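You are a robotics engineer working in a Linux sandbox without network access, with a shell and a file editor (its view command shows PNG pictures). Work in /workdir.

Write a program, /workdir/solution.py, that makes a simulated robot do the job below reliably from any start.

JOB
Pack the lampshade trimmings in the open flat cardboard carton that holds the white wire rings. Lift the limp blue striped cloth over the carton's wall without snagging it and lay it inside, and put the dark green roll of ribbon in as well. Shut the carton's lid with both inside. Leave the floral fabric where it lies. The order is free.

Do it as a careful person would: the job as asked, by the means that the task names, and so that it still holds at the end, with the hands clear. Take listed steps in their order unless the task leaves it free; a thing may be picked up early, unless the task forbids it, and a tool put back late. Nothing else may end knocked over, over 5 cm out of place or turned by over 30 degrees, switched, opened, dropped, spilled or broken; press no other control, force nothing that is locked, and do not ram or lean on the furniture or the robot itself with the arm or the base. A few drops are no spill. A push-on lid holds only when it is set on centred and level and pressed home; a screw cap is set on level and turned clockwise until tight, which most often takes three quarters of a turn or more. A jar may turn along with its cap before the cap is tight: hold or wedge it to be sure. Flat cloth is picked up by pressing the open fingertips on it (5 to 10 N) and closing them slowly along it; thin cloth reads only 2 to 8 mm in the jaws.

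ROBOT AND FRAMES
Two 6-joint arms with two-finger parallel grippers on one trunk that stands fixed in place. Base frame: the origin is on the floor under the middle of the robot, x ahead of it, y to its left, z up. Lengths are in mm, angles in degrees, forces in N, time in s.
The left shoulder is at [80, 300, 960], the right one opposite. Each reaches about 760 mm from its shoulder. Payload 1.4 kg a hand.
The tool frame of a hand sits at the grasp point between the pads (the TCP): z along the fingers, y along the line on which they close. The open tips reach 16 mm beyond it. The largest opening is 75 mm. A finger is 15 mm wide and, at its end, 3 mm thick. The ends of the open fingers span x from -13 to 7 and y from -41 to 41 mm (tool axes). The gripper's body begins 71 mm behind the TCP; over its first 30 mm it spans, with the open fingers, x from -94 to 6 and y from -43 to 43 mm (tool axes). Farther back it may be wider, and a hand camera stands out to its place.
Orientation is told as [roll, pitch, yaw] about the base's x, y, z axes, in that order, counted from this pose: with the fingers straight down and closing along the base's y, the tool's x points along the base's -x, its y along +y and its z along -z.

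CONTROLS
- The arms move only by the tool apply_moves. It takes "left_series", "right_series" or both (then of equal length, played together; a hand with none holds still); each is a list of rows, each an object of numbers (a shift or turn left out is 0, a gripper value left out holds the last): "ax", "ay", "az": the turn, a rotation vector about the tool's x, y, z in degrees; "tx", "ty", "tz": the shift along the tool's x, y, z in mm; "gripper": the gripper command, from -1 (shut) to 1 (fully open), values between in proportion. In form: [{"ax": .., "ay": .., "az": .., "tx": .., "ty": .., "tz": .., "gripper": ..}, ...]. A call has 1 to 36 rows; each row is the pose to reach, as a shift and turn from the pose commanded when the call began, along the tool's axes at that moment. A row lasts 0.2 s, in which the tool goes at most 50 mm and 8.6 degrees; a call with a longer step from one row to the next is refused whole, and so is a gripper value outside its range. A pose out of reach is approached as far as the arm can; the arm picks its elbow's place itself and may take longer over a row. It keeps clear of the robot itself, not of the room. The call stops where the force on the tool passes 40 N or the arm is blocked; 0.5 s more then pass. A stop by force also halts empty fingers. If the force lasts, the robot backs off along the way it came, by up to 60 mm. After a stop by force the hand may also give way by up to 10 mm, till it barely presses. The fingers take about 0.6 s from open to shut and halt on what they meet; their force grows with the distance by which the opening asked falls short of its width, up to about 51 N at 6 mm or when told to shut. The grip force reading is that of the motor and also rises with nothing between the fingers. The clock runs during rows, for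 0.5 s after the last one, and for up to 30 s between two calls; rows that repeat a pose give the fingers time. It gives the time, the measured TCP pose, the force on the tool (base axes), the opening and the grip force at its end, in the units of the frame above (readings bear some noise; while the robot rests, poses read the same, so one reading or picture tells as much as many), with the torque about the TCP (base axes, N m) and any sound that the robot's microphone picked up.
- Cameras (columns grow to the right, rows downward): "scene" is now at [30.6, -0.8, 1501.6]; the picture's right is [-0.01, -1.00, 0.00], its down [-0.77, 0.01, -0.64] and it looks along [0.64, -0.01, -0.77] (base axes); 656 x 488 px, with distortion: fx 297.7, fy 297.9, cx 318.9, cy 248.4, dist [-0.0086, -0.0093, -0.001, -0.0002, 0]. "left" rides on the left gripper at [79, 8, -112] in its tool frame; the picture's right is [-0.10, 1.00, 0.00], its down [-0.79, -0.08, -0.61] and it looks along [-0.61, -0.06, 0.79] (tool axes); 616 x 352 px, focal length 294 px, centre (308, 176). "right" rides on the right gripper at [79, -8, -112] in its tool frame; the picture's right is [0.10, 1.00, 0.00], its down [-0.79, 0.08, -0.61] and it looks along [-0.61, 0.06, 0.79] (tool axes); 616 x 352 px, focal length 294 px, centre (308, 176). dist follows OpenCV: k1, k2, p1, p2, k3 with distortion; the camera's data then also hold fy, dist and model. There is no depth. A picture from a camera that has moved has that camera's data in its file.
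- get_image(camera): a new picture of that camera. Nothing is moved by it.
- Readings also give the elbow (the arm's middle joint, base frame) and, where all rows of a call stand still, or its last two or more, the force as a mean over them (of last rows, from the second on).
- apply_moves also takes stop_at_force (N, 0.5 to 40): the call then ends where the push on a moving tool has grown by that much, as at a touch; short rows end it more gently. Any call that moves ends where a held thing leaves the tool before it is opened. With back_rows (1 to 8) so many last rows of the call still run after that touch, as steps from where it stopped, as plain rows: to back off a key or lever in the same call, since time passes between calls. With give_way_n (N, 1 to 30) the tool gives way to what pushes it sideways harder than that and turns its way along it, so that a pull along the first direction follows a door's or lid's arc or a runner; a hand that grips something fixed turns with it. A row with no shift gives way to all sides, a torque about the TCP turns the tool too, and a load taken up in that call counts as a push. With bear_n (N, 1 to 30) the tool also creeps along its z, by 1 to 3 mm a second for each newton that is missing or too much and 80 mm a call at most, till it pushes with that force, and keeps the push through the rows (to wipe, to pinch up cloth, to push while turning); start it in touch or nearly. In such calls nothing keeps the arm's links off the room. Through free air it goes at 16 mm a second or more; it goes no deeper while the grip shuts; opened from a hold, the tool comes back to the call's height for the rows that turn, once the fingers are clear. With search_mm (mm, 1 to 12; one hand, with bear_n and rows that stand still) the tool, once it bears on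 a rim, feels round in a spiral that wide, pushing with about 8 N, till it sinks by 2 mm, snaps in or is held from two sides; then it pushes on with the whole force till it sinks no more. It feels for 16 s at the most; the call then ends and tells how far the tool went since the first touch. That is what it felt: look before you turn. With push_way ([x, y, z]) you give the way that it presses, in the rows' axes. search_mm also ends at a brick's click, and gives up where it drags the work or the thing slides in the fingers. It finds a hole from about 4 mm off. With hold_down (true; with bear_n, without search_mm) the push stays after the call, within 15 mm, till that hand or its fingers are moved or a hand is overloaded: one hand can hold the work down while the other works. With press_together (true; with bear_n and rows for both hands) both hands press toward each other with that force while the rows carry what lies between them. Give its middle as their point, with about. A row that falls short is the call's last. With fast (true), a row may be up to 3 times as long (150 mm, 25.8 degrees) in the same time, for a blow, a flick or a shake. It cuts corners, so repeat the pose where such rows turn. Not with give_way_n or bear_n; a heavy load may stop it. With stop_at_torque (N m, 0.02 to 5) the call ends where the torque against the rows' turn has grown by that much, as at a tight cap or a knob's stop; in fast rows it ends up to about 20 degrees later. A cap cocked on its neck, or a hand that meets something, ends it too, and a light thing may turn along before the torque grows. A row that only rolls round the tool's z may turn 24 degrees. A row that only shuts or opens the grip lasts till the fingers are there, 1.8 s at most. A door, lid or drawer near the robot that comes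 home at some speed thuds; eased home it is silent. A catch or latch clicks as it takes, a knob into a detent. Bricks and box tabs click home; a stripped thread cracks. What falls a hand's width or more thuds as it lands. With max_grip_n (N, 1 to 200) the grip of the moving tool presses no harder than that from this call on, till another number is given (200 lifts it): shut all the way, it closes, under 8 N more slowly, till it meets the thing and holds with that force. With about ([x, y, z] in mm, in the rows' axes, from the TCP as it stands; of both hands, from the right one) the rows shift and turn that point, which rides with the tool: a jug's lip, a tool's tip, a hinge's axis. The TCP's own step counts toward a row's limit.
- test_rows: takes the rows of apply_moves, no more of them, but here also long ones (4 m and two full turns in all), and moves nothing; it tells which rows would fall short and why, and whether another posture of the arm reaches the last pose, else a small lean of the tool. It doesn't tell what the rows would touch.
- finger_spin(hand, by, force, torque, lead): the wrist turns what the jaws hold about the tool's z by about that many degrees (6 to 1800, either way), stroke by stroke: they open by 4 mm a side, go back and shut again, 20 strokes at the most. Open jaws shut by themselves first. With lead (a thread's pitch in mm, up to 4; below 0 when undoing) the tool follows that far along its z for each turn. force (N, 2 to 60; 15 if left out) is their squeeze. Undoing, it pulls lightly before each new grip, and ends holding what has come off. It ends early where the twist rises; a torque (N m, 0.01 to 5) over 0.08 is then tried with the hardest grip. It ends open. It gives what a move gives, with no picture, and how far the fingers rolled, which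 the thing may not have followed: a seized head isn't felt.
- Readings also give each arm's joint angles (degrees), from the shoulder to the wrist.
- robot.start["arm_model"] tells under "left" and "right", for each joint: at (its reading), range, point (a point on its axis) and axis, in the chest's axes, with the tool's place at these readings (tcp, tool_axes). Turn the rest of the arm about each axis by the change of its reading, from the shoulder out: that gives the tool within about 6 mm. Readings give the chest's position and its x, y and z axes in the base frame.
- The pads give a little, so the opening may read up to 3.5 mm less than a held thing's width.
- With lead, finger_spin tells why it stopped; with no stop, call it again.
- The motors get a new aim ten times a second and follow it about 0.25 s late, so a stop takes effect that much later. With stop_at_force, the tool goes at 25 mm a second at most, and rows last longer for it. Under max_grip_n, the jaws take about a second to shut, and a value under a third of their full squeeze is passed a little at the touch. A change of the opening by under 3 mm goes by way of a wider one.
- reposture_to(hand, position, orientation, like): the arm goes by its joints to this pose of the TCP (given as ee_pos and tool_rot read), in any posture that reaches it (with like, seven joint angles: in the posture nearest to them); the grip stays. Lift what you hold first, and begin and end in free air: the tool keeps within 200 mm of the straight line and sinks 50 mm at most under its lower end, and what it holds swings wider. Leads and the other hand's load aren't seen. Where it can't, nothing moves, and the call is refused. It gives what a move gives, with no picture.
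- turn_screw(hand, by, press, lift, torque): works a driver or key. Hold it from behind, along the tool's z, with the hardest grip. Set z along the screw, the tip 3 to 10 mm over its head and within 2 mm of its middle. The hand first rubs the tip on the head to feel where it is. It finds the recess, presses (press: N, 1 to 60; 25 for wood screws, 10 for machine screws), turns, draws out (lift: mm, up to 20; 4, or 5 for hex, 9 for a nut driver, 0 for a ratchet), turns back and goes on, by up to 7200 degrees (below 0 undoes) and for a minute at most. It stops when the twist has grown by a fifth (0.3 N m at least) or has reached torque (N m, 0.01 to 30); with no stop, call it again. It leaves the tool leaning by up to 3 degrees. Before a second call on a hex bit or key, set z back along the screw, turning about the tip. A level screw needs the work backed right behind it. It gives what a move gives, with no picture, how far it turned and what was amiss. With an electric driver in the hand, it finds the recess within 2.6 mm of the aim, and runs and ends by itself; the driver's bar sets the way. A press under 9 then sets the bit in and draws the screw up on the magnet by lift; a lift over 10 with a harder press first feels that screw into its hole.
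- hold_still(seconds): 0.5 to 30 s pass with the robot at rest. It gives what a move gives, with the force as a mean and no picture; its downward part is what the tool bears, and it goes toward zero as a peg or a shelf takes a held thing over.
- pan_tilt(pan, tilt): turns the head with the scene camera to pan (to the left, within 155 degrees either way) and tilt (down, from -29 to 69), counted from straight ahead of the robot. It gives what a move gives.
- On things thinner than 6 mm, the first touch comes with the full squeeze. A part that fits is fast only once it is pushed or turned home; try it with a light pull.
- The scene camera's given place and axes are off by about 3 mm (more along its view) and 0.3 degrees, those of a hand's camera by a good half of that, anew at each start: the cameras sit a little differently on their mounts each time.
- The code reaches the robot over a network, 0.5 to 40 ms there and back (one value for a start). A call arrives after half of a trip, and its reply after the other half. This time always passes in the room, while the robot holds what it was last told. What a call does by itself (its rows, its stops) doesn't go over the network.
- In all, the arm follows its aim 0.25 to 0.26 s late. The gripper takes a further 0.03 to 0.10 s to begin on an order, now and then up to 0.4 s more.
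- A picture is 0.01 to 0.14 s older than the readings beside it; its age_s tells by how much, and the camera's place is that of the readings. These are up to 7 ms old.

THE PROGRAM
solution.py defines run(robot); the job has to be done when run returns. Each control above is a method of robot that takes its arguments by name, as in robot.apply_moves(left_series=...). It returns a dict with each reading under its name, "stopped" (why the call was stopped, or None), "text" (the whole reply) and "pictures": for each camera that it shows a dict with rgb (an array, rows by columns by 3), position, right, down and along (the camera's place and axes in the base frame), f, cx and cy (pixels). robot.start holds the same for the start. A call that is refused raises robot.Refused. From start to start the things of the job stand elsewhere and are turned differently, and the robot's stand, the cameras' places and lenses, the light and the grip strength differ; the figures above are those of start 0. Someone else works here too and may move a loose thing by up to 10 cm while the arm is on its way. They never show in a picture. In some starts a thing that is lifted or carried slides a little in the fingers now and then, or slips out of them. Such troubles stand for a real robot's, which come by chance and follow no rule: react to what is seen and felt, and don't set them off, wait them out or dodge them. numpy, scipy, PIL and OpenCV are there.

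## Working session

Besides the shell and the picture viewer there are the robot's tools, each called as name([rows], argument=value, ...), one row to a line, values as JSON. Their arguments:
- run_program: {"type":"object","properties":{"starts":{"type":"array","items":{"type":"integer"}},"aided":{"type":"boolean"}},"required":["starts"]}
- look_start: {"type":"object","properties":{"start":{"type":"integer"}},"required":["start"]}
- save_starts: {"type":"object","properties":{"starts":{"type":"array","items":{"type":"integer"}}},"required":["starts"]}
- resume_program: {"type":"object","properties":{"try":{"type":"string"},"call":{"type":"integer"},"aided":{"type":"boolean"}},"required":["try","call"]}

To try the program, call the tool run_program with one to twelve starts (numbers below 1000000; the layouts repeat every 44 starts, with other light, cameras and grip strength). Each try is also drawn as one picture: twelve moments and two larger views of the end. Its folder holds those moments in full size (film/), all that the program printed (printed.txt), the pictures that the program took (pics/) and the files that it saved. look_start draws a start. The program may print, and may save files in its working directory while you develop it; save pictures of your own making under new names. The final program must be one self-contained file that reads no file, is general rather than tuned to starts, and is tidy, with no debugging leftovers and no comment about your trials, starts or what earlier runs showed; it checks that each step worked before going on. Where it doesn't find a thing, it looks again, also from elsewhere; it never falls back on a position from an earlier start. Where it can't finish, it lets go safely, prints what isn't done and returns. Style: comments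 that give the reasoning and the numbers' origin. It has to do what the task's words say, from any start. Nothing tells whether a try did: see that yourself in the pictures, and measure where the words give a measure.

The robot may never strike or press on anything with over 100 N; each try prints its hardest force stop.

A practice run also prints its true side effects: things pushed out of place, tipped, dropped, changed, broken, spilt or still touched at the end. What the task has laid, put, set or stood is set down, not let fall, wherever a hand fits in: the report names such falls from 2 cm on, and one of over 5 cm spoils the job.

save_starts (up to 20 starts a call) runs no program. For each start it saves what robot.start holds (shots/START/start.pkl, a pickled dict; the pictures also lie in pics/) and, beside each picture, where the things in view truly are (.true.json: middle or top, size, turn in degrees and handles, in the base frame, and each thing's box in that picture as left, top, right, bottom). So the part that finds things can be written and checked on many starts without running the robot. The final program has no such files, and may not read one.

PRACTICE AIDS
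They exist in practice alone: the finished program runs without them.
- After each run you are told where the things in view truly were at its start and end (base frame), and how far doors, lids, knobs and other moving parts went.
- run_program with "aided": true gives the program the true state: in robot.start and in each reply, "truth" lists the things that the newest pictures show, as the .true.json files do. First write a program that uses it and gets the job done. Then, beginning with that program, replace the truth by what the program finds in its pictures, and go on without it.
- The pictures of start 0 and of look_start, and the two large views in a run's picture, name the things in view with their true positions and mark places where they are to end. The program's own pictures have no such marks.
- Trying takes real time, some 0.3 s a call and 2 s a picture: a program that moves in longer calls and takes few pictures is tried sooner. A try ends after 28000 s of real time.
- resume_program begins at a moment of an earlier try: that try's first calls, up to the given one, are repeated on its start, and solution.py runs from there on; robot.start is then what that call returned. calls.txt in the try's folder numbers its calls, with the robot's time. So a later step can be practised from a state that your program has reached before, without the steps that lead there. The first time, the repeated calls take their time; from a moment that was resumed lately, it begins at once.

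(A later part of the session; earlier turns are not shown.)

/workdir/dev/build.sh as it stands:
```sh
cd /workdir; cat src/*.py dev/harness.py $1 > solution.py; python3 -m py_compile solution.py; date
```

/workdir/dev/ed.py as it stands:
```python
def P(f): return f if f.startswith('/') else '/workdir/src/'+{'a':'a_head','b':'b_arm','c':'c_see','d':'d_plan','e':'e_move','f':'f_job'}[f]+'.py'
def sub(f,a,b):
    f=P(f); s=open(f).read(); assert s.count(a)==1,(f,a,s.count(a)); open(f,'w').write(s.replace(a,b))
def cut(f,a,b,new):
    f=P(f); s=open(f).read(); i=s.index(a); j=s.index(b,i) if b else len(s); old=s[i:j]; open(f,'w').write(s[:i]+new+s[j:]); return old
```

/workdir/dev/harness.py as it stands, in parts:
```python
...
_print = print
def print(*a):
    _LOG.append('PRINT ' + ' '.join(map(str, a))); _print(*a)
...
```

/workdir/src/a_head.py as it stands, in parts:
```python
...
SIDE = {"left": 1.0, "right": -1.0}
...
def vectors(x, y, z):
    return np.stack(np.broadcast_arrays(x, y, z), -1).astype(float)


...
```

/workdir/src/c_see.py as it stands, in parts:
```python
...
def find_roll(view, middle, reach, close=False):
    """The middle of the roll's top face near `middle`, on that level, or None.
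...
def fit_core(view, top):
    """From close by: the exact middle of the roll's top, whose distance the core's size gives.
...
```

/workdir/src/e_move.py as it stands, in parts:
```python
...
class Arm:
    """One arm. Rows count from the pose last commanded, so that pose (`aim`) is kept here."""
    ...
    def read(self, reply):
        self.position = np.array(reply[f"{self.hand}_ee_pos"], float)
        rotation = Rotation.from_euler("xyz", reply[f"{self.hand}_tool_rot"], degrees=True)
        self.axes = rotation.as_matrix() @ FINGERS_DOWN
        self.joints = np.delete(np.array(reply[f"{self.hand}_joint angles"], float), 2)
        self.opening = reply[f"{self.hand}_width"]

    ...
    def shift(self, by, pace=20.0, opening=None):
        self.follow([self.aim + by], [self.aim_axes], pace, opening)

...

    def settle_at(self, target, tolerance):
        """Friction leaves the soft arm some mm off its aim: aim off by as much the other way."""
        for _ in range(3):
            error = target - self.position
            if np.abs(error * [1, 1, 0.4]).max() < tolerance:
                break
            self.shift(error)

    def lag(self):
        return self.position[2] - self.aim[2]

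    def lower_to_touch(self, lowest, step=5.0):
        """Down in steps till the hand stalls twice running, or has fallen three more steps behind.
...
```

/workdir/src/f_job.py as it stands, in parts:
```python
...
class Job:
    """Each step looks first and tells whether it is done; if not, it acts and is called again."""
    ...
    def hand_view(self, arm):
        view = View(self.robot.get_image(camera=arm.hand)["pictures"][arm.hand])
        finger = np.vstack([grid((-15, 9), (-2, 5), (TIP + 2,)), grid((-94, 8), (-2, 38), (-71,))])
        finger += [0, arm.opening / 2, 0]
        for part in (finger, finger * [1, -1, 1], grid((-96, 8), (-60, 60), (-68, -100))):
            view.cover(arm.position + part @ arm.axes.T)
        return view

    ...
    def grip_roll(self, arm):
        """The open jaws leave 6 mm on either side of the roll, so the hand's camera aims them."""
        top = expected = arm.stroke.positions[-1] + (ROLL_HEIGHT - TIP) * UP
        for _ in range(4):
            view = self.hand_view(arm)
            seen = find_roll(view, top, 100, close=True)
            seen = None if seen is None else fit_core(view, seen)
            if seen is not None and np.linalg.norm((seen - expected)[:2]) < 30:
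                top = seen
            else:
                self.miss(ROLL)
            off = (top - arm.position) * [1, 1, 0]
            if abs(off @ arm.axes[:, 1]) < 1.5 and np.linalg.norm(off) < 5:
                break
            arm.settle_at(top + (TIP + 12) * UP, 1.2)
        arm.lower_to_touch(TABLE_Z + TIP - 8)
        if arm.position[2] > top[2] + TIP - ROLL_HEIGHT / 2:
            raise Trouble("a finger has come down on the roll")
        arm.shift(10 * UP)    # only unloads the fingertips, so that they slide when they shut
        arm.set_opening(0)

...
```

```bash
cd /workdir && grep -v -E "draw_back|plan_p|lower_to" runs/017_start73/log.txt | sed -E 's/ \([0-9.]+s\)//; s/^ +/ /; s/  +/ /g; s/; rag.*//; s/ F\[[^]]*\]//' | cut -c1-150 | sed -n 5,62p
```

```text
 fit_carton: carton 596 -67 yaw -39.2 lid 105.0
 find_sill: None
 find_sill: Sill(corner=array([ 712.44931419, -167.97709268, 1000. ]), outward=array([ 0.70710678, -0.70710678, 0. ]), onward=array([ 0.70710678, 0.70
7 image scene head_view<see_carton_again
 fit_carton: carton 596 -67 yaw -39.2 lid 105.0
8 image scene head_view<locate
 find_roll: [320.0, 70.0, 801.0]
9 t=22.0 travel<enter r [302.8, 44.5, 915.5] w 74.9 g 0.0 
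10 t=23.6 pick_up<pack r [320.6, 68.8, 846.1] w 74.9 g 0.0 
11 image right hand_view<grip_roll
 find_roll: [309.0, 97.0, 801.0]
 fit_core: [308.0, 92.8, 809.4]
12 t=24.8 shift<settle_at r [310.3, 94.8, 837.5] w 74.9 g 0.0 
13 t=25.5 shift<settle_at r [305.9, 88.6, 827.5] w 74.9 g 0.0 
14 t=26.3 shift<settle_at r [310.9, 96.4, 849.3] w 74.9 g 0.1 
15 image right hand_view<grip_roll
 find_roll: [305.0, 95.8, 809.4]
 fit_core: [305.4, 96.6, 807.6]
PRINT Trying again: the ribbon roll is no longer where it was
16 t=28.1 withdraw<travel r [300.8, 43.8, 906.6] w 74.9 g 0.1 
17 t=30.9 travel<park r [224.5, -300.4, 961.7] w 0.0 g 38.1 
18 image scene head_view<see_carton_again
 fit_carton: carton 596 -67 yaw -39.2 lid 105.0
19 image scene head_view<locate
 find_roll: [320.0, 70.0, 801.0]
20 t=41.1 travel<enter r [303.9, 44.5, 915.2] w 74.9 g 0.0 
21 t=42.6 pick_up<pack r [318.5, 67.5, 845.9] w 74.9 g 0.1 
22 image right hand_view<grip_roll
 find_roll: [309.0, 97.0, 801.0]
 fit_core: [307.9, 92.7, 809.3]
23 t=43.9 shift<settle_at r [311.9, 96.3, 836.5] w 74.9 g 0.0 
24 t=44.6 shift<settle_at r [305.4, 87.1, 823.6] w 74.9 g 0.1 
25 t=45.4 shift<settle_at r [313.4, 102.2, 853.2] w 74.9 g 0.1 
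26 image right hand_view<grip_roll
 find_roll: [308.9, 101.7, 809.3]
 fit_core: [309.0, 101.4, 811.1]
27 t=46.3 shift<settle_at r [304.4, 94.7, 826.8] w 74.9 g 0.0 
28 t=47.0 shift<settle_at r [322.6, 123.3, 854.3] w 74.9 g 0.0 
29 t=48.2 shift<settle_at r [293.0, 76.5, 824.7] w 74.9 g 0.0 
30 image right hand_view<grip_roll
 find_roll: [291.0, 71.4, 811.1]
 fit_core: [295.4, 79.0, 795.4]
31 t=49.0 shift<grip_roll r [294.1, 79.5, 813.4] w 74.9 g 0.1 
38 t=54.2 shift<grip_roll r [293.6, 79.2, 798.7] w 74.9 g 0.0 
39 t=55.6 set_opening<grip_roll r [294.0, 79.9, 800.3] w 64.1 g 50.2 
 TRUE roll [317, 70, 788] 0 
40 t=57.5 withdraw<pick_up r [321.0, 68.6, 895.4] w 64.1 g 50.1 
 TRUE roll [340, 61, 882] 3 
41 image scene head_view<see_carton_again
 fit_carton: carton 596 -66 yaw -38.8 lid 104.5
42 t=62.6 travel<enter r [527.0, -107.8, 896.5] w 64.1 g 50.4 
 TRUE roll [536, -104, 880] 17 
43 image scene head_view<see_carton_again
 fit_carton: carton 597 -68 yaw -38.8 lid 105.0
44 t=66.0 set_down<pack r [530.3, -107.2, 799.2] w 64.1 g 49.6 
 TRUE roll [536, -106, 787] 10 
 TRUE roll [536, -106, 786] 10 
 TRUE roll [536, -105, 786] 10 
```

```bash
cd /workdir && cat > dev/t16.py <<'EOF'
import glob,re,numpy as np,sys
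for r in sorted(glob.glob('/workdir/runs/'+sys.argv[1])):
    try: L=open(r+'/log.txt').read().split('\n')
    except: continue
    out=[];top=None
    for l in L:
        if m:=re.search(r'fit_core: (\[.*?\])',l): top=np.array(eval(m.group(1)))+[0,0,28]; out.append('|')
        if 'settle_at' in l and top is not None:
            m=re.search(r' ([lr]) (\[.*?\])',l); p=np.array(eval(m.group(2))); out.append(f'{np.linalg.norm(p-top):.0f}'); h=m.group(1)
    if out: print(r.split('/')[-1].replace('_start','/'),h,' '.join(out))
EOF
python3 dev/t16.py '01[3-9]*'; grep -E "^(9|1[0-7]|2[0-9]|3[0-9]) t" runs/017_start73/log.txt | cut -c1-110; sed -n 10,16p runs/017_start73/calls.txt | cut -c1-300
```

```text
014/46 l | 6 3 2 |
014/47 l | | 3 1 |
014/49 l | 6 1 | | 5 1 | 2 2 |
014/52 l | 6 2 2 | 2 |
014/54 r | 1 | 1 |
014/75 l | 1 |
015/55 r | 1 1
015/58 l | 4 3 4 |
015/59 r | 3 2 4 |
015/60 l | 2 2 1 |
015/61 r | 5 8 1 | 3 2 2 |
015/63 l | 3 1 |
015/65 l | 4 4 1 |
015/66 r | 1 | 2 |
015/67 l | 2 0 |
015/68 l | 1 |
016/55 r | 3 0 | 2 |
017/69 r | 12 2 | | 13 1 |
017/70 l | 6 1 |
017/72 r | 9 6 1 | 2 3 2 | 3 | 1
017/73 r | 3 11 13 | | 5 15 19 | 15 30 33 |
017/74 r | 8 4 4 | 4 1 |
017/77 r |
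017/78 l | 1 | 1 |
017/81 r | 3 2 6 | 4 2 |
017/82 r |
017/85 r | 1 |
017/86 r | 7 10 4 | 6 2 3 |
017/87 l | 5 1 |
018/46 l | 6 3 1 |
018/47 r | 0 |
018/58 l | | 2 2 | | 1 |
018/59 r | 7 14 7 |
018/63 l | 3 1 | | 4 5 4 | 2 1 |
018/87 l | 4 2 | | | 73 67 68 | 6 26 26 | 29 25 54 38 15 11 | 5 3 5 | | 3 4 1 | 5 3 4 | 107 | 7 1 | 3 2 2 | 22 22 23 | 7 6 2 | 3 | 22 | 8 2 | | 2 1 | 1 |
019/47 r | 1 |
019/58 l | 4 3 2 |
019/63 l | 3 1 1 | | 2 |
019/87 l | 5 1 | | 4 5 7 |
9 t=22.0 travel<enter r [302.8, 44.5, 915.5] F[0.7, 0.2, -0.1] w 74.9 g 0.0  
10 t=23.6 pick_up<pack r [320.6, 68.8, 846.1] F[-5.6, -8.9, 0.3] w 74.9 g 0.0  
12 t=24.8 shift<settle_at r [310.3, 94.8, 837.5] F[-5.0, -9.1, -0.5] w 74.9 g 0.0  
13 t=25.5 shift<settle_at r [305.9, 88.6, 827.5] F[5.7, 8.9, 0.0] w 74.9 g 0.0  
14 t=26.3 shift<settle_at r [310.9, 96.4, 849.3] F[-6.1, -10.0, -1.1] w 74.9 g 0.1  
16 t=28.1 withdraw<travel r [300.8, 43.8, 906.6] F[1.6, 5.0, -1.1] w 74.9 g 0.1  
17 t=30.9 travel<park r [224.5, -300.4, 961.7] F[3.4, 1.4, 3.2] w 0.0 g 38.1  
20 t=41.1 travel<enter r [303.9, 44.5, 915.2] F[-1.1, -1.9, -0.6] w 74.9 g 0.0  
21 t=42.6 pick_up<pack r [318.5, 67.5, 845.9] F[-4.1, -7.4, 0.1] w 74.9 g 0.1  
23 t=43.9 shift<settle_at r [311.9, 96.3, 836.5] F[-6.7, -11.5, -0.5] w 74.9 g 0.0  
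24 t=44.6 shift<settle_at r [305.4, 87.1, 823.6] F[7.0, 9.2, -1.3] w 74.9 g 0.1  
25 t=45.4 shift<settle_at r [313.4, 102.2, 853.2] F[-7.4, -11.6, -1.6] w 74.9 g 0.1  
27 t=46.3 shift<settle_at r [304.4, 94.7, 826.8] F[7.8, 11.8, -0.9] w 74.9 g 0.0  
28 t=47.0 shift<settle_at r [322.6, 123.3, 854.3] F[-7.5, -13.5, -3.5] w 74.9 g 0.0  
29 t=48.2 shift<settle_at r [293.0, 76.5, 824.7] F[6.7, 10.0, -1.0] w 74.9 g 0.0  
31 t=49.0 shift<grip_roll r [294.1, 79.5, 813.4] F[6.8, 9.3, -0.9] w 74.9 g 0.1  
32 t=49.8 shift<lower_to_touch r [293.4, 78.6, 810.2] F[4.1, 7.8, -0.9] w 74.9 g 0.1  
33 t=50.5 shift<lower_to_touch r [295.2, 80.1, 808.7] F[3.7, 4.7, 0.0] w 74.9 g 0.1  
34 t=51.2 shift<lower_to_touch r [294.5, 77.7, 803.3] F[-1.2, -1.9, -0.7] w 74.9 g 0.1  
35 t=52.0 shift<lower_to_touch r [294.2, 79.7, 800.3] F[1.4, 1.6, 0.1] w 74.9 g 0.0  
36 t=52.7 shift<lower_to_touch r [295.4, 80.9, 798.3] F[-1.3, 0.0, 0.5] w 74.9 g 0.0  
37 t=53.4 shift<lower_to_touch r [296.0, 82.7, 796.4] F[0.6, 0.4, 1.7] w 74.9 g 0.1  
38 t=54.2 shift<grip_roll r [293.6, 79.2, 798.7] F[-0.7, -0.6, -1.6] w 74.9 g 0.0  
39 t=55.6 set_opening<grip_roll r [294.0, 79.9, 800.3] F[-2.0, -3.0, 0.2] w 64.1 g 50.2  
10 23.6 s apply_moves
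11 23.6 s get_image
12 24.8 s apply_moves
13 25.5 s apply_moves
14 26.3 s apply_moves
15 26.3 s get_image
16 28.1 s apply_moves
```

```bash
cd /workdir && cat > dev/probe.py <<'EOF'

def run(robot):
    arm = Arm(robot, 'right')
    def show(tag):
        r = robot.hold_still(seconds=0.5); arm.read(r)
        return (arm.position - p0).round(1).tolist()
    p0 = arm.position.copy()
    def see():
        v = Job.hand_view(type('J', (), {'robot': robot})(), arm)
        s = find_roll(v, vectors(310, 90, 805), 60, close=True)
        return None if s is None else fit_core(v, s).round(1).tolist()
    _print('rest', show(''), show(''), arm.joints, see())
    for d in ([-12, 24, -9], [-4, -4, 0], [2.5, 5, 5], [-2, -3, 0], [2, 3, 0], [0, 0, 8], [0, 0, -8]):
        arm.shift(np.array(d, float))
        _print('aim', (arm.aim - p0).round(1).tolist(), 'got', (arm.position - p0).round(1).tolist(), arm.joints, see(), '| later', show(''), show(''), show(''), see())
EOF
sh dev/build.sh dev/probe.py
```

```text
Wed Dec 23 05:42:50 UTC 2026
```

resume_program(try="017_start73", call=10)

```text
start 73: the program ran to its end; ended at 55 s after 45 calls; force stops 0; side effects: none; picture: runs/020_start73/film.png
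truly, at the start (base frame, mm): ribbon roll middle [317.0, 69.0, 786.0], turned 159.0 degrees; ring carton middle [590.0, -71.0, 798.0], turned -39.0 degrees; striped rag middle [483.0, 204.0, 788.0], its own corners [[428.0, 187.0, 773.0], [434.0, 160.0, 798.0], [543.0, 116.0, 782.0], [440.0, 216.0, 782.0]], 27% lying open; ring carton lid middle [700.0, 62.0, 972.0], turned to 105.1 degrees (shut 0.0, open 120.0); wool pressing mat middle [346.0, 347.0, 766.0], turned -45.0 degrees; floral fabric piece middle [250.0, 387.0, 773.0], its own corners [[28.0, 411.0, 772.0], [278.0, 186.0, 772.0], [451.0, 357.0, 780.0], [203.0, 581.0, 772.0]], 100% lying open; iron rest middle [566.0, 368.0, 779.0], turned 135.0 degrees; wire ring middle [584.0, -69.0, 765.0], turned 141.0 degrees; wire ring middle [599.0, -74.0, 768.0], turned -177.0 degrees; iron dial middle [769.0, 192.0, 807.0], turned to 0.0 degrees (shut 0.0, open 240.0); craft iron middle [758.0, 204.0, 817.0], turned 132.0 degrees; small spray bottle trigger middle [672.0, 614.0, 940.0], turned to -0.0 degrees (shut 0.0, open 20.0); small spray bottle middle [700.0, 601.0, 872.0], turned -25.0 degrees
truly, at the end (base frame, mm): ribbon roll middle [317.0, 69.0, 786.0], turned 159.0 degrees; ring carton middle [590.0, -71.0, 798.0], turned -39.0 degrees; striped rag middle [483.0, 204.0, 788.0], its own corners [[428.0, 187.0, 773.0], [434.0, 160.0, 798.0], [543.0, 116.0, 782.0], [440.0, 216.0, 782.0]], 27% lying open; ring carton lid middle [700.0, 62.0, 972.0], turned to 105.1 degrees (shut 0.0, open 120.0); floral fabric piece middle [250.0, 387.0, 773.0], its own corners [[28.0, 411.0, 772.0], [278.0, 186.0, 772.0], [451.0, 357.0, 780.0], [203.0, 581.0, 772.0]], 100% lying open; wool pressing mat middle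 [346.0, 347.0, 766.0], turned -45.0 degrees; wire ring middle [584.0, -69.0, 765.0], turned 141.0 degrees; wire ring middle [599.0, -74.0, 768.0], turned -177.0 degrees; iron rest middle [566.0, 368.0, 779.0], turned 135.0 degrees
truly, parts that move: ring carton lid turns from 0 (shut) to 120 (open) degrees: 105.1 at the start, 105.1 to 105.1 on the way, 105.1 at the end; iron dial turns from 0 (shut) to 240 (open) degrees: 0 at the start, 0 to 0 on the way, 0 at the end; small spray bottle trigger turns from 0 (shut) to 20 (open) degrees: -0 at the start, -0 to -0 on the way, -0 at the end
rest [0.0, 0.2, 0.1] [0.0, 0.2, 0.1] [54.8 56.1 52.2 70.5 90.1  0. ] [308.1, 91.8, 810.0]
aim [-12.0, 24.0, -9.0] got [-10.1, 26.0, -9.2] [57.4 61.5 44.  72.8 90.1  2.4] [304.6, 94.6, 806.8] | later [-10.2, 26.1, -9.1] [-10.2, 26.2, -9.1] [-10.2, 26.2, -9.1] [305.1, 95.1, 806.7]
aim [-16.0, 20.0, -9.0] got [-16.8, 17.2, -23.1] [57.5 61.5 47.5 71.6 90.1  2.5] [304.5, 92.5, 808.3] | later [-16.8, 18.3, -20.4] [-16.8, 18.3, -20.4] [-16.9, 18.3, -20.3] [304.5, 93.5, 806.7]
aim [-13.5, 25.0, -4.0] got [-10.5, 27.4, -1.9] [57.5 60.9 43.3 73.5 90.1  2.5] [305.1, 95.7, 806.8] | later [-10.5, 27.5, -1.9] [-10.5, 27.5, -1.9] [-10.5, 27.5, -2.0] [305.1, 95.6, 806.8]
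aim [-15.5, 22.0, -4.0] got [-15.4, 20.3, -13.3] [57.6 61.3 45.6 73.1 90.1  2.5] [304.6, 93.7, 808.4] | later [-15.2, 20.2, -13.5] [-15.3, 20.2, -13.5] [-15.3, 20.2, -13.5] [305.0, 94.1, 806.7]
aim [-13.5, 25.0, -4.0] got [-11.6, 25.7, -4.5] [57.5 61.1 43.6 73.6 90.1  2.5] [304.6, 94.7, 808.5] | later [-11.8, 25.8, -5.0] [-11.8, 25.9, -5.0] [-11.8, 25.9, -5.0] [305.1, 95.6, 806.8]
aim [-13.5, 25.0, 4.0] got [-11.7, 26.2, 3.5] [57.6 61.1 41.8 75.4 90.1  2.5] [305.6, 96.3, 808.5] | later [-11.5, 26.2, 3.4] [-11.6, 26.2, 3.3] [-11.6, 26.1, 3.3] [306.1, 96.7, 806.8]
aim [-13.5, 25.0, -4.0] got [-11.6, 26.1, -1.6] [57.5 61.4 42.4 74.6 90.1  2.5] [306.1, 96.1, 806.7] | later [-11.6, 26.0, -1.6] [-11.7, 26.0, -1.7] [-11.7, 26.0, -1.7] [305.6, 95.3, 808.5]
```

```bash
cd /workdir && cat > dev/probe.py <<'EOF'

def run(robot):
    hand = min(SIDE, key=lambda h: robot.start[h + '_ee_pos'][2])
    arm = Arm(robot, hand)
    p0 = arm.position.copy() + [0, 0, 12]
    for name, gain, pace in (('now', 1, 20), ('slow', 1, 3), ('half', 0.6, 20), ('halfslow', 0.7, 4)):
        rng = np.random.default_rng(1); out = []
        for k in range(7):
            target = p0 + rng.uniform(-12, 12, 3) * [1, 1, 0.6]
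            errs = []
            for i in range(4):
                arm.shift(gain * (target - arm.position), pace)
                errs.append(f'{np.linalg.norm((target - arm.position) * [1, 1, 0.4]):.0f}')
            out.append(' '.join(errs))
        _print(name, ' | '.join(out))
EOF
sh dev/build.sh dev/probe.py; for r in 017_start86 018_start59 015_start58; do grep -m1 "pick_up<pack" runs/$r/log.txt | cut -c1-80; done
```

```text
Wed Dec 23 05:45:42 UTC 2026
10 t=26.0 pick_up<pack r [294.4, 90.4, 847.4] F[-6.0, -5.8, -0.6] w 75.0 g 0.1  
10 t=30.7 pick_up<pack r [286.1, 32.7, 847.1] F[-1.9, -2.5, 0.1] w 74.5 g 0.2  
10 t=24.2 pick_up<pack l [396.9, 49.7, 844.4] F[-5.9, 5.3, 0.6] w 75.0 g 0.0  
```

resume_program(try="017_start73", call=10)

```text
start 73: the program ran to its end; ended at 128 s after 112 calls; force stops 0; side effects: none; picture: runs/021_start73/film.png
truly, at the start (base frame, mm): ribbon roll middle [317.0, 69.0, 786.0], turned 159.0 degrees; ring carton middle [590.0, -71.0, 798.0], turned -39.0 degrees; striped rag middle [483.0, 204.0, 788.0], its own corners [[428.0, 187.0, 773.0], [434.0, 160.0, 798.0], [543.0, 116.0, 782.0], [440.0, 216.0, 782.0]], 27% lying open; ring carton lid middle [700.0, 62.0, 972.0], turned to 105.1 degrees (shut 0.0, open 120.0); wool pressing mat middle [346.0, 347.0, 766.0], turned -45.0 degrees; floral fabric piece middle [250.0, 387.0, 773.0], its own corners [[28.0, 411.0, 772.0], [278.0, 186.0, 772.0], [451.0, 357.0, 780.0], [203.0, 581.0, 772.0]], 100% lying open; iron rest middle [566.0, 368.0, 779.0], turned 135.0 degrees; wire ring middle [584.0, -69.0, 765.0], turned 141.0 degrees; wire ring middle [599.0, -74.0, 768.0], turned -177.0 degrees; iron dial middle [769.0, 192.0, 807.0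], turned to 0.0 degrees (shut 0.0, open 240.0); craft iron middle [758.0, 204.0, 817.0], turned 132.0 degrees; small spray bottle trigger middle [672.0, 614.0, 940.0], turned to -0.0 degrees (shut 0.0, open 20.0); small spray bottle middle [700.0, 601.0, 872.0], turned -25.0 degrees
truly, at the end (base frame, mm): ribbon roll middle [317.0, 69.0, 786.0], turned 159.0 degrees; ring carton middle [590.0, -71.0, 798.0], turned -39.0 degrees; striped rag middle [483.0, 204.0, 788.0], its own corners [[428.0, 187.0, 773.0], [434.0, 160.0, 798.0], [543.0, 116.0, 782.0], [440.0, 216.0, 782.0]], 27% lying open; ring carton lid middle [700.0, 62.0, 972.0], turned to 105.1 degrees (shut 0.0, open 120.0); floral fabric piece middle [250.0, 387.0, 773.0], its own corners [[28.0, 411.0, 772.0], [278.0, 186.0, 772.0], [451.0, 357.0, 780.0], [203.0, 581.0, 772.0]], 100% lying open; wool pressing mat middle [346.0, 347.0, 766.0], turned -45.0 degrees; wire ring middle [584.0, -69.0, 765.0], turned 141.0 degrees; wire ring middle [599.0, -74.0, 768.0], turned -177.0 degrees; iron rest middle [566.0, 368.0, 779.0], turned 135.0 degrees
truly, parts that move: ring carton lid turns from 0 (shut) to 120 (open) degrees: 105.1 at the start, 105.1 to 105.1 on the way, 105.1 at the end; iron dial turns from 0 (shut) to 240 (open) degrees: 0 at the start, 0 to 0 on the way, 0 at the end; small spray bottle trigger turns from 0 (shut) to 20 (open) degrees: -0 at the start, -0 to -0 on the way, -0 at the end
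now 1 2 3 3 | 8 8 5 6 | 6 8 8 8 | 7 6 5 5 | 3 1 2 2 | 6 1 4 3 | 4 2 1 1
slow 4 3 3 3 | 5 1 0 2 | 3 2 2 1 | 2 1 1 1 | 6 4 3 3 | 4 1 4 3 | 3 1 1 1
half 7 4 2 1 | 12 4 5 1 | 3 2 1 1 | 9 4 2 2 | 6 4 4 1 | 6 3 1 2 | 5 4 1 1
halfslow 5 4 1 2 | 10 5 3 3 | 3 2 3 1 | 8 2 0 0 | 5 4 2 1 | 5 3 1 1 | 5 3 1 1
```

resume_program(try="017_start86", call=10)

```text
start 86: the program ran to its end; ended at 133 s after 112 calls; force stops 0; side effects: none; picture: runs/022_start86/film.png
truly, at the start (base frame, mm): ribbon roll middle [293.0, 91.0, 786.0], turned -145.0 degrees; ring carton middle [552.0, -85.0, 798.0], turned -45.0 degrees; striped rag middle [448.0, 169.0, 788.0], its own corners [[392.0, 151.0, 773.0], [399.0, 125.0, 798.0], [507.0, 81.0, 782.0], [405.0, 181.0, 782.0]], 27% lying open; ring carton lid middle [674.0, 37.0, 972.0], turned to 105.0 degrees (shut 0.0, open 120.0); wool pressing mat middle [311.0, 311.0, 766.0], turned -45.0 degrees; iron rest middle [530.0, 332.0, 779.0], turned 135.0 degrees; floral fabric piece middle [215.0, 352.0, 773.0], its own corners [[-8.0, 376.0, 772.0], [243.0, 150.0, 772.0], [416.0, 321.0, 780.0], [168.0, 546.0, 772.0]], 100% lying open; wire ring middle [546.0, -82.0, 765.0], turned 135.0 degrees; wire ring middle [557.0, -87.0, 768.0], turned 175.0 degrees; iron dial middle [734.0, 156.0, 807.0], turned to 0.0 degrees (shut 0.0, open 240.0); small spray bottle middle [665.0, 566.0, 872.0], turned -25.0 degrees; craft iron middle [723.0, 169.0, 817.0], turned 132.0 degrees
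truly, at the end (base frame, mm): ribbon roll middle [293.0, 91.0, 786.0], turned -145.0 degrees; ring carton middle [552.0, -85.0, 798.0], turned -45.0 degrees; striped rag middle [448.0, 169.0, 788.0], its own corners [[392.0, 151.0, 773.0], [399.0, 125.0, 798.0], [507.0, 81.0, 782.0], [405.0, 181.0, 782.0]], 27% lying open; ring carton lid middle [674.0, 37.0, 972.0], turned to 105.0 degrees (shut 0.0, open 120.0); floral fabric piece middle [215.0, 352.0, 773.0], its own corners [[-8.0, 376.0, 772.0], [243.0, 150.0, 772.0], [416.0, 321.0, 780.0], [168.0, 546.0, 772.0]], 100% lying open; wool pressing mat middle [311.0, 311.0, 766.0], turned -45.0 degrees; wire ring middle [546.0, -82.0, 765.0], turned 135.0 degrees; wire ring middle [557.0, -87.0, 768.0], turned 175.0 degrees; iron rest middle [530.0, 332.0, 779.0], turned 135.0 degrees; stiffener bottle middle [-37.0, 659.0, 844.0], turned -70.0 degrees; small spray bottle trigger middle [637.0, 579.0, 940.0], turned to -0.0 degrees (shut 0.0, open 20.0)
truly, parts that move: ring carton lid turns from 0 (shut) to 120 (open) degrees: 105 at the start, 105 to 105 on the way, 105 at the end; iron dial turns from 0 (shut) to 240 (open) degrees: 0 at the start, 0 to 0 on the way, 0 at the end; small spray bottle trigger turns from 0 (shut) to 20 (open) degrees: -0 at the start, -0 to -0 on the way, -0 at the end
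now 3 2 1 2 | 3 1 1 2 | 2 2 1 1 | 3 2 1 1 | 5 2 1 1 | 4 2 2 2 | 4 2 2 1
slow 4 1 1 2 | 4 4 3 3 | 4 2 2 2 | 2 2 1 2 | 4 4 3 1 | 3 2 2 3 | 3 3 3 2
half 9 3 1 0 | 13 5 2 2 | 2 2 1 1 | 10 4 3 1 | 5 4 4 1 | 6 3 1 1 | 5 4 1 1
halfslow 7 3 1 0 | 10 4 1 1 | 3 2 2 2 | 7 2 1 1 | 5 4 1 1 | 4 3 1 1 | 4 3 1 0
```

resume_program(try="015_start58", call=10)

```text
start 58: the program ran to its end; ended at 126 s after 112 calls; force stops 0; side effects: none; picture: runs/023_start58/film.png
truly, at the start (base frame, mm): ribbon roll middle [399.0, 46.0, 786.0], turned 145.0 degrees; ring carton middle [569.0, -85.0, 798.0], turned 126.0 degrees; striped rag middle [483.0, 204.0, 788.0], its own corners [[428.0, 187.0, 773.0], [434.0, 160.0, 798.0], [543.0, 116.0, 782.0], [440.0, 216.0, 782.0]], 27% lying open; ring carton lid middle [429.0, -187.0, 972.0], turned to 105.1 degrees (shut 0.0, open 120.0); wool pressing mat middle [346.0, 347.0, 766.0], turned -45.0 degrees; floral fabric piece middle [250.0, 387.0, 773.0], its own corners [[28.0, 411.0, 772.0], [278.0, 186.0, 772.0], [451.0, 357.0, 780.0], [203.0, 581.0, 772.0]], 100% lying open; iron rest middle [566.0, 368.0, 779.0], turned 135.0 degrees; wire ring middle [561.0, -80.0, 768.0], turned -12.0 degrees; wire ring middle [574.0, -88.0, 765.0], turned -54.0 degrees; iron dial middle [771.0, 191.0, 807.0], turned to 0.0 degrees (shut 0.0, open 240.0); craft iron middle [760.0, 203.0, 817.0], turned 132.0 degrees; small spray bottle middle [700.0, 601.0, 872.0], turned -25.0 degrees
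truly, at the end (base frame, mm): ribbon roll middle [399.0, 46.0, 786.0], turned 145.0 degrees; ring carton middle [569.0, -85.0, 798.0], turned 126.0 degrees; striped rag middle [483.0, 204.0, 788.0], its own corners [[428.0, 187.0, 773.0], [434.0, 160.0, 798.0], [543.0, 116.0, 782.0], [440.0, 216.0, 782.0]], 27% lying open; ring carton lid middle [429.0, -187.0, 972.0], turned to 105.1 degrees (shut 0.0, open 120.0); wire ring middle [561.0, -80.0, 768.0], turned -12.0 degrees; wire ring middle [574.0, -88.0, 765.0], turned -54.0 degrees; wool pressing mat middle [346.0, 347.0, 766.0], turned -45.0 degrees; iron rest middle [566.0, 368.0, 779.0], turned 135.0 degrees; floral fabric piece middle [250.0, 387.0, 773.0], its own corners [[28.0, 411.0, 772.0], [278.0, 186.0, 772.0], [451.0, 357.0, 780.0], [203.0, 581.0, 772.0]], 100% lying open; iron dial middle [771.0, 191.0, 807.0], turned to 0.0 degrees (shut 0.0, open 240.0); craft iron middle [760.0, 203.0, 817.0], turned 132.0 degrees
truly, parts that move: ring carton lid turns from 0 (shut) to 120 (open) degrees: 105.1 at the start, 105.1 to 105.1 on the way, 105.1 at the end; iron dial turns from 0 (shut) to 240 (open) degrees: 0 at the start, 0 to 0 on the way, 0 at the end
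now 5 1 1 1 | 3 1 1 1 | 3 2 0 0 | 3 3 1 1 | 3 1 1 1 | 2 1 1 1 | 3 4 3 2
slow 1 1 1 1 | 2 1 2 1 | 3 5 1 1 | 3 1 0 0 | 4 0 0 0 | 2 1 1 1 | 3 4 1 1
half 12 4 2 1 | 10 5 1 1 | 3 2 2 1 | 5 4 1 1 | 6 5 2 3 | 9 3 1 1 | 6 3 1 1
halfslow 6 3 1 1 | 7 3 0 0 | 4 2 4 2 | 8 3 1 0 | 6 3 1 1 | 6 2 0 0 | 6 2 1 2
```

```bash
cd /workdir/dev && cat > e6.py <<'EOF'
from ed import *
cut('e','    def settle_at(','    def lag(','''    def settle_at(self, target, tolerance):
        """Friction leaves the soft arm some mm off its aim, so aim off the other way.

        A quick short step may go twice as far as told, hence slowly and by 0.7 of the error only.
        """
        for _ in range(5):
            error = target - self.position
            if np.abs(error * [1, 1, 0.4]).max() < tolerance:
                break
            self.shift(0.7 * error, pace=4)

''')
sub('f','''            if seen is not None and np.linalg.norm((seen - expected)[:2]) < 30:
''','''            # Head and hand disagree by up to 33 mm, as the hand's pose is read some degrees off.
            if seen is not None and np.linalg.norm((seen - expected)[:2]) < 40:
''')
EOF
python3 e6.py; cd ..; sh dev/build.sh
```

```text
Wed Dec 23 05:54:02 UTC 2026
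```

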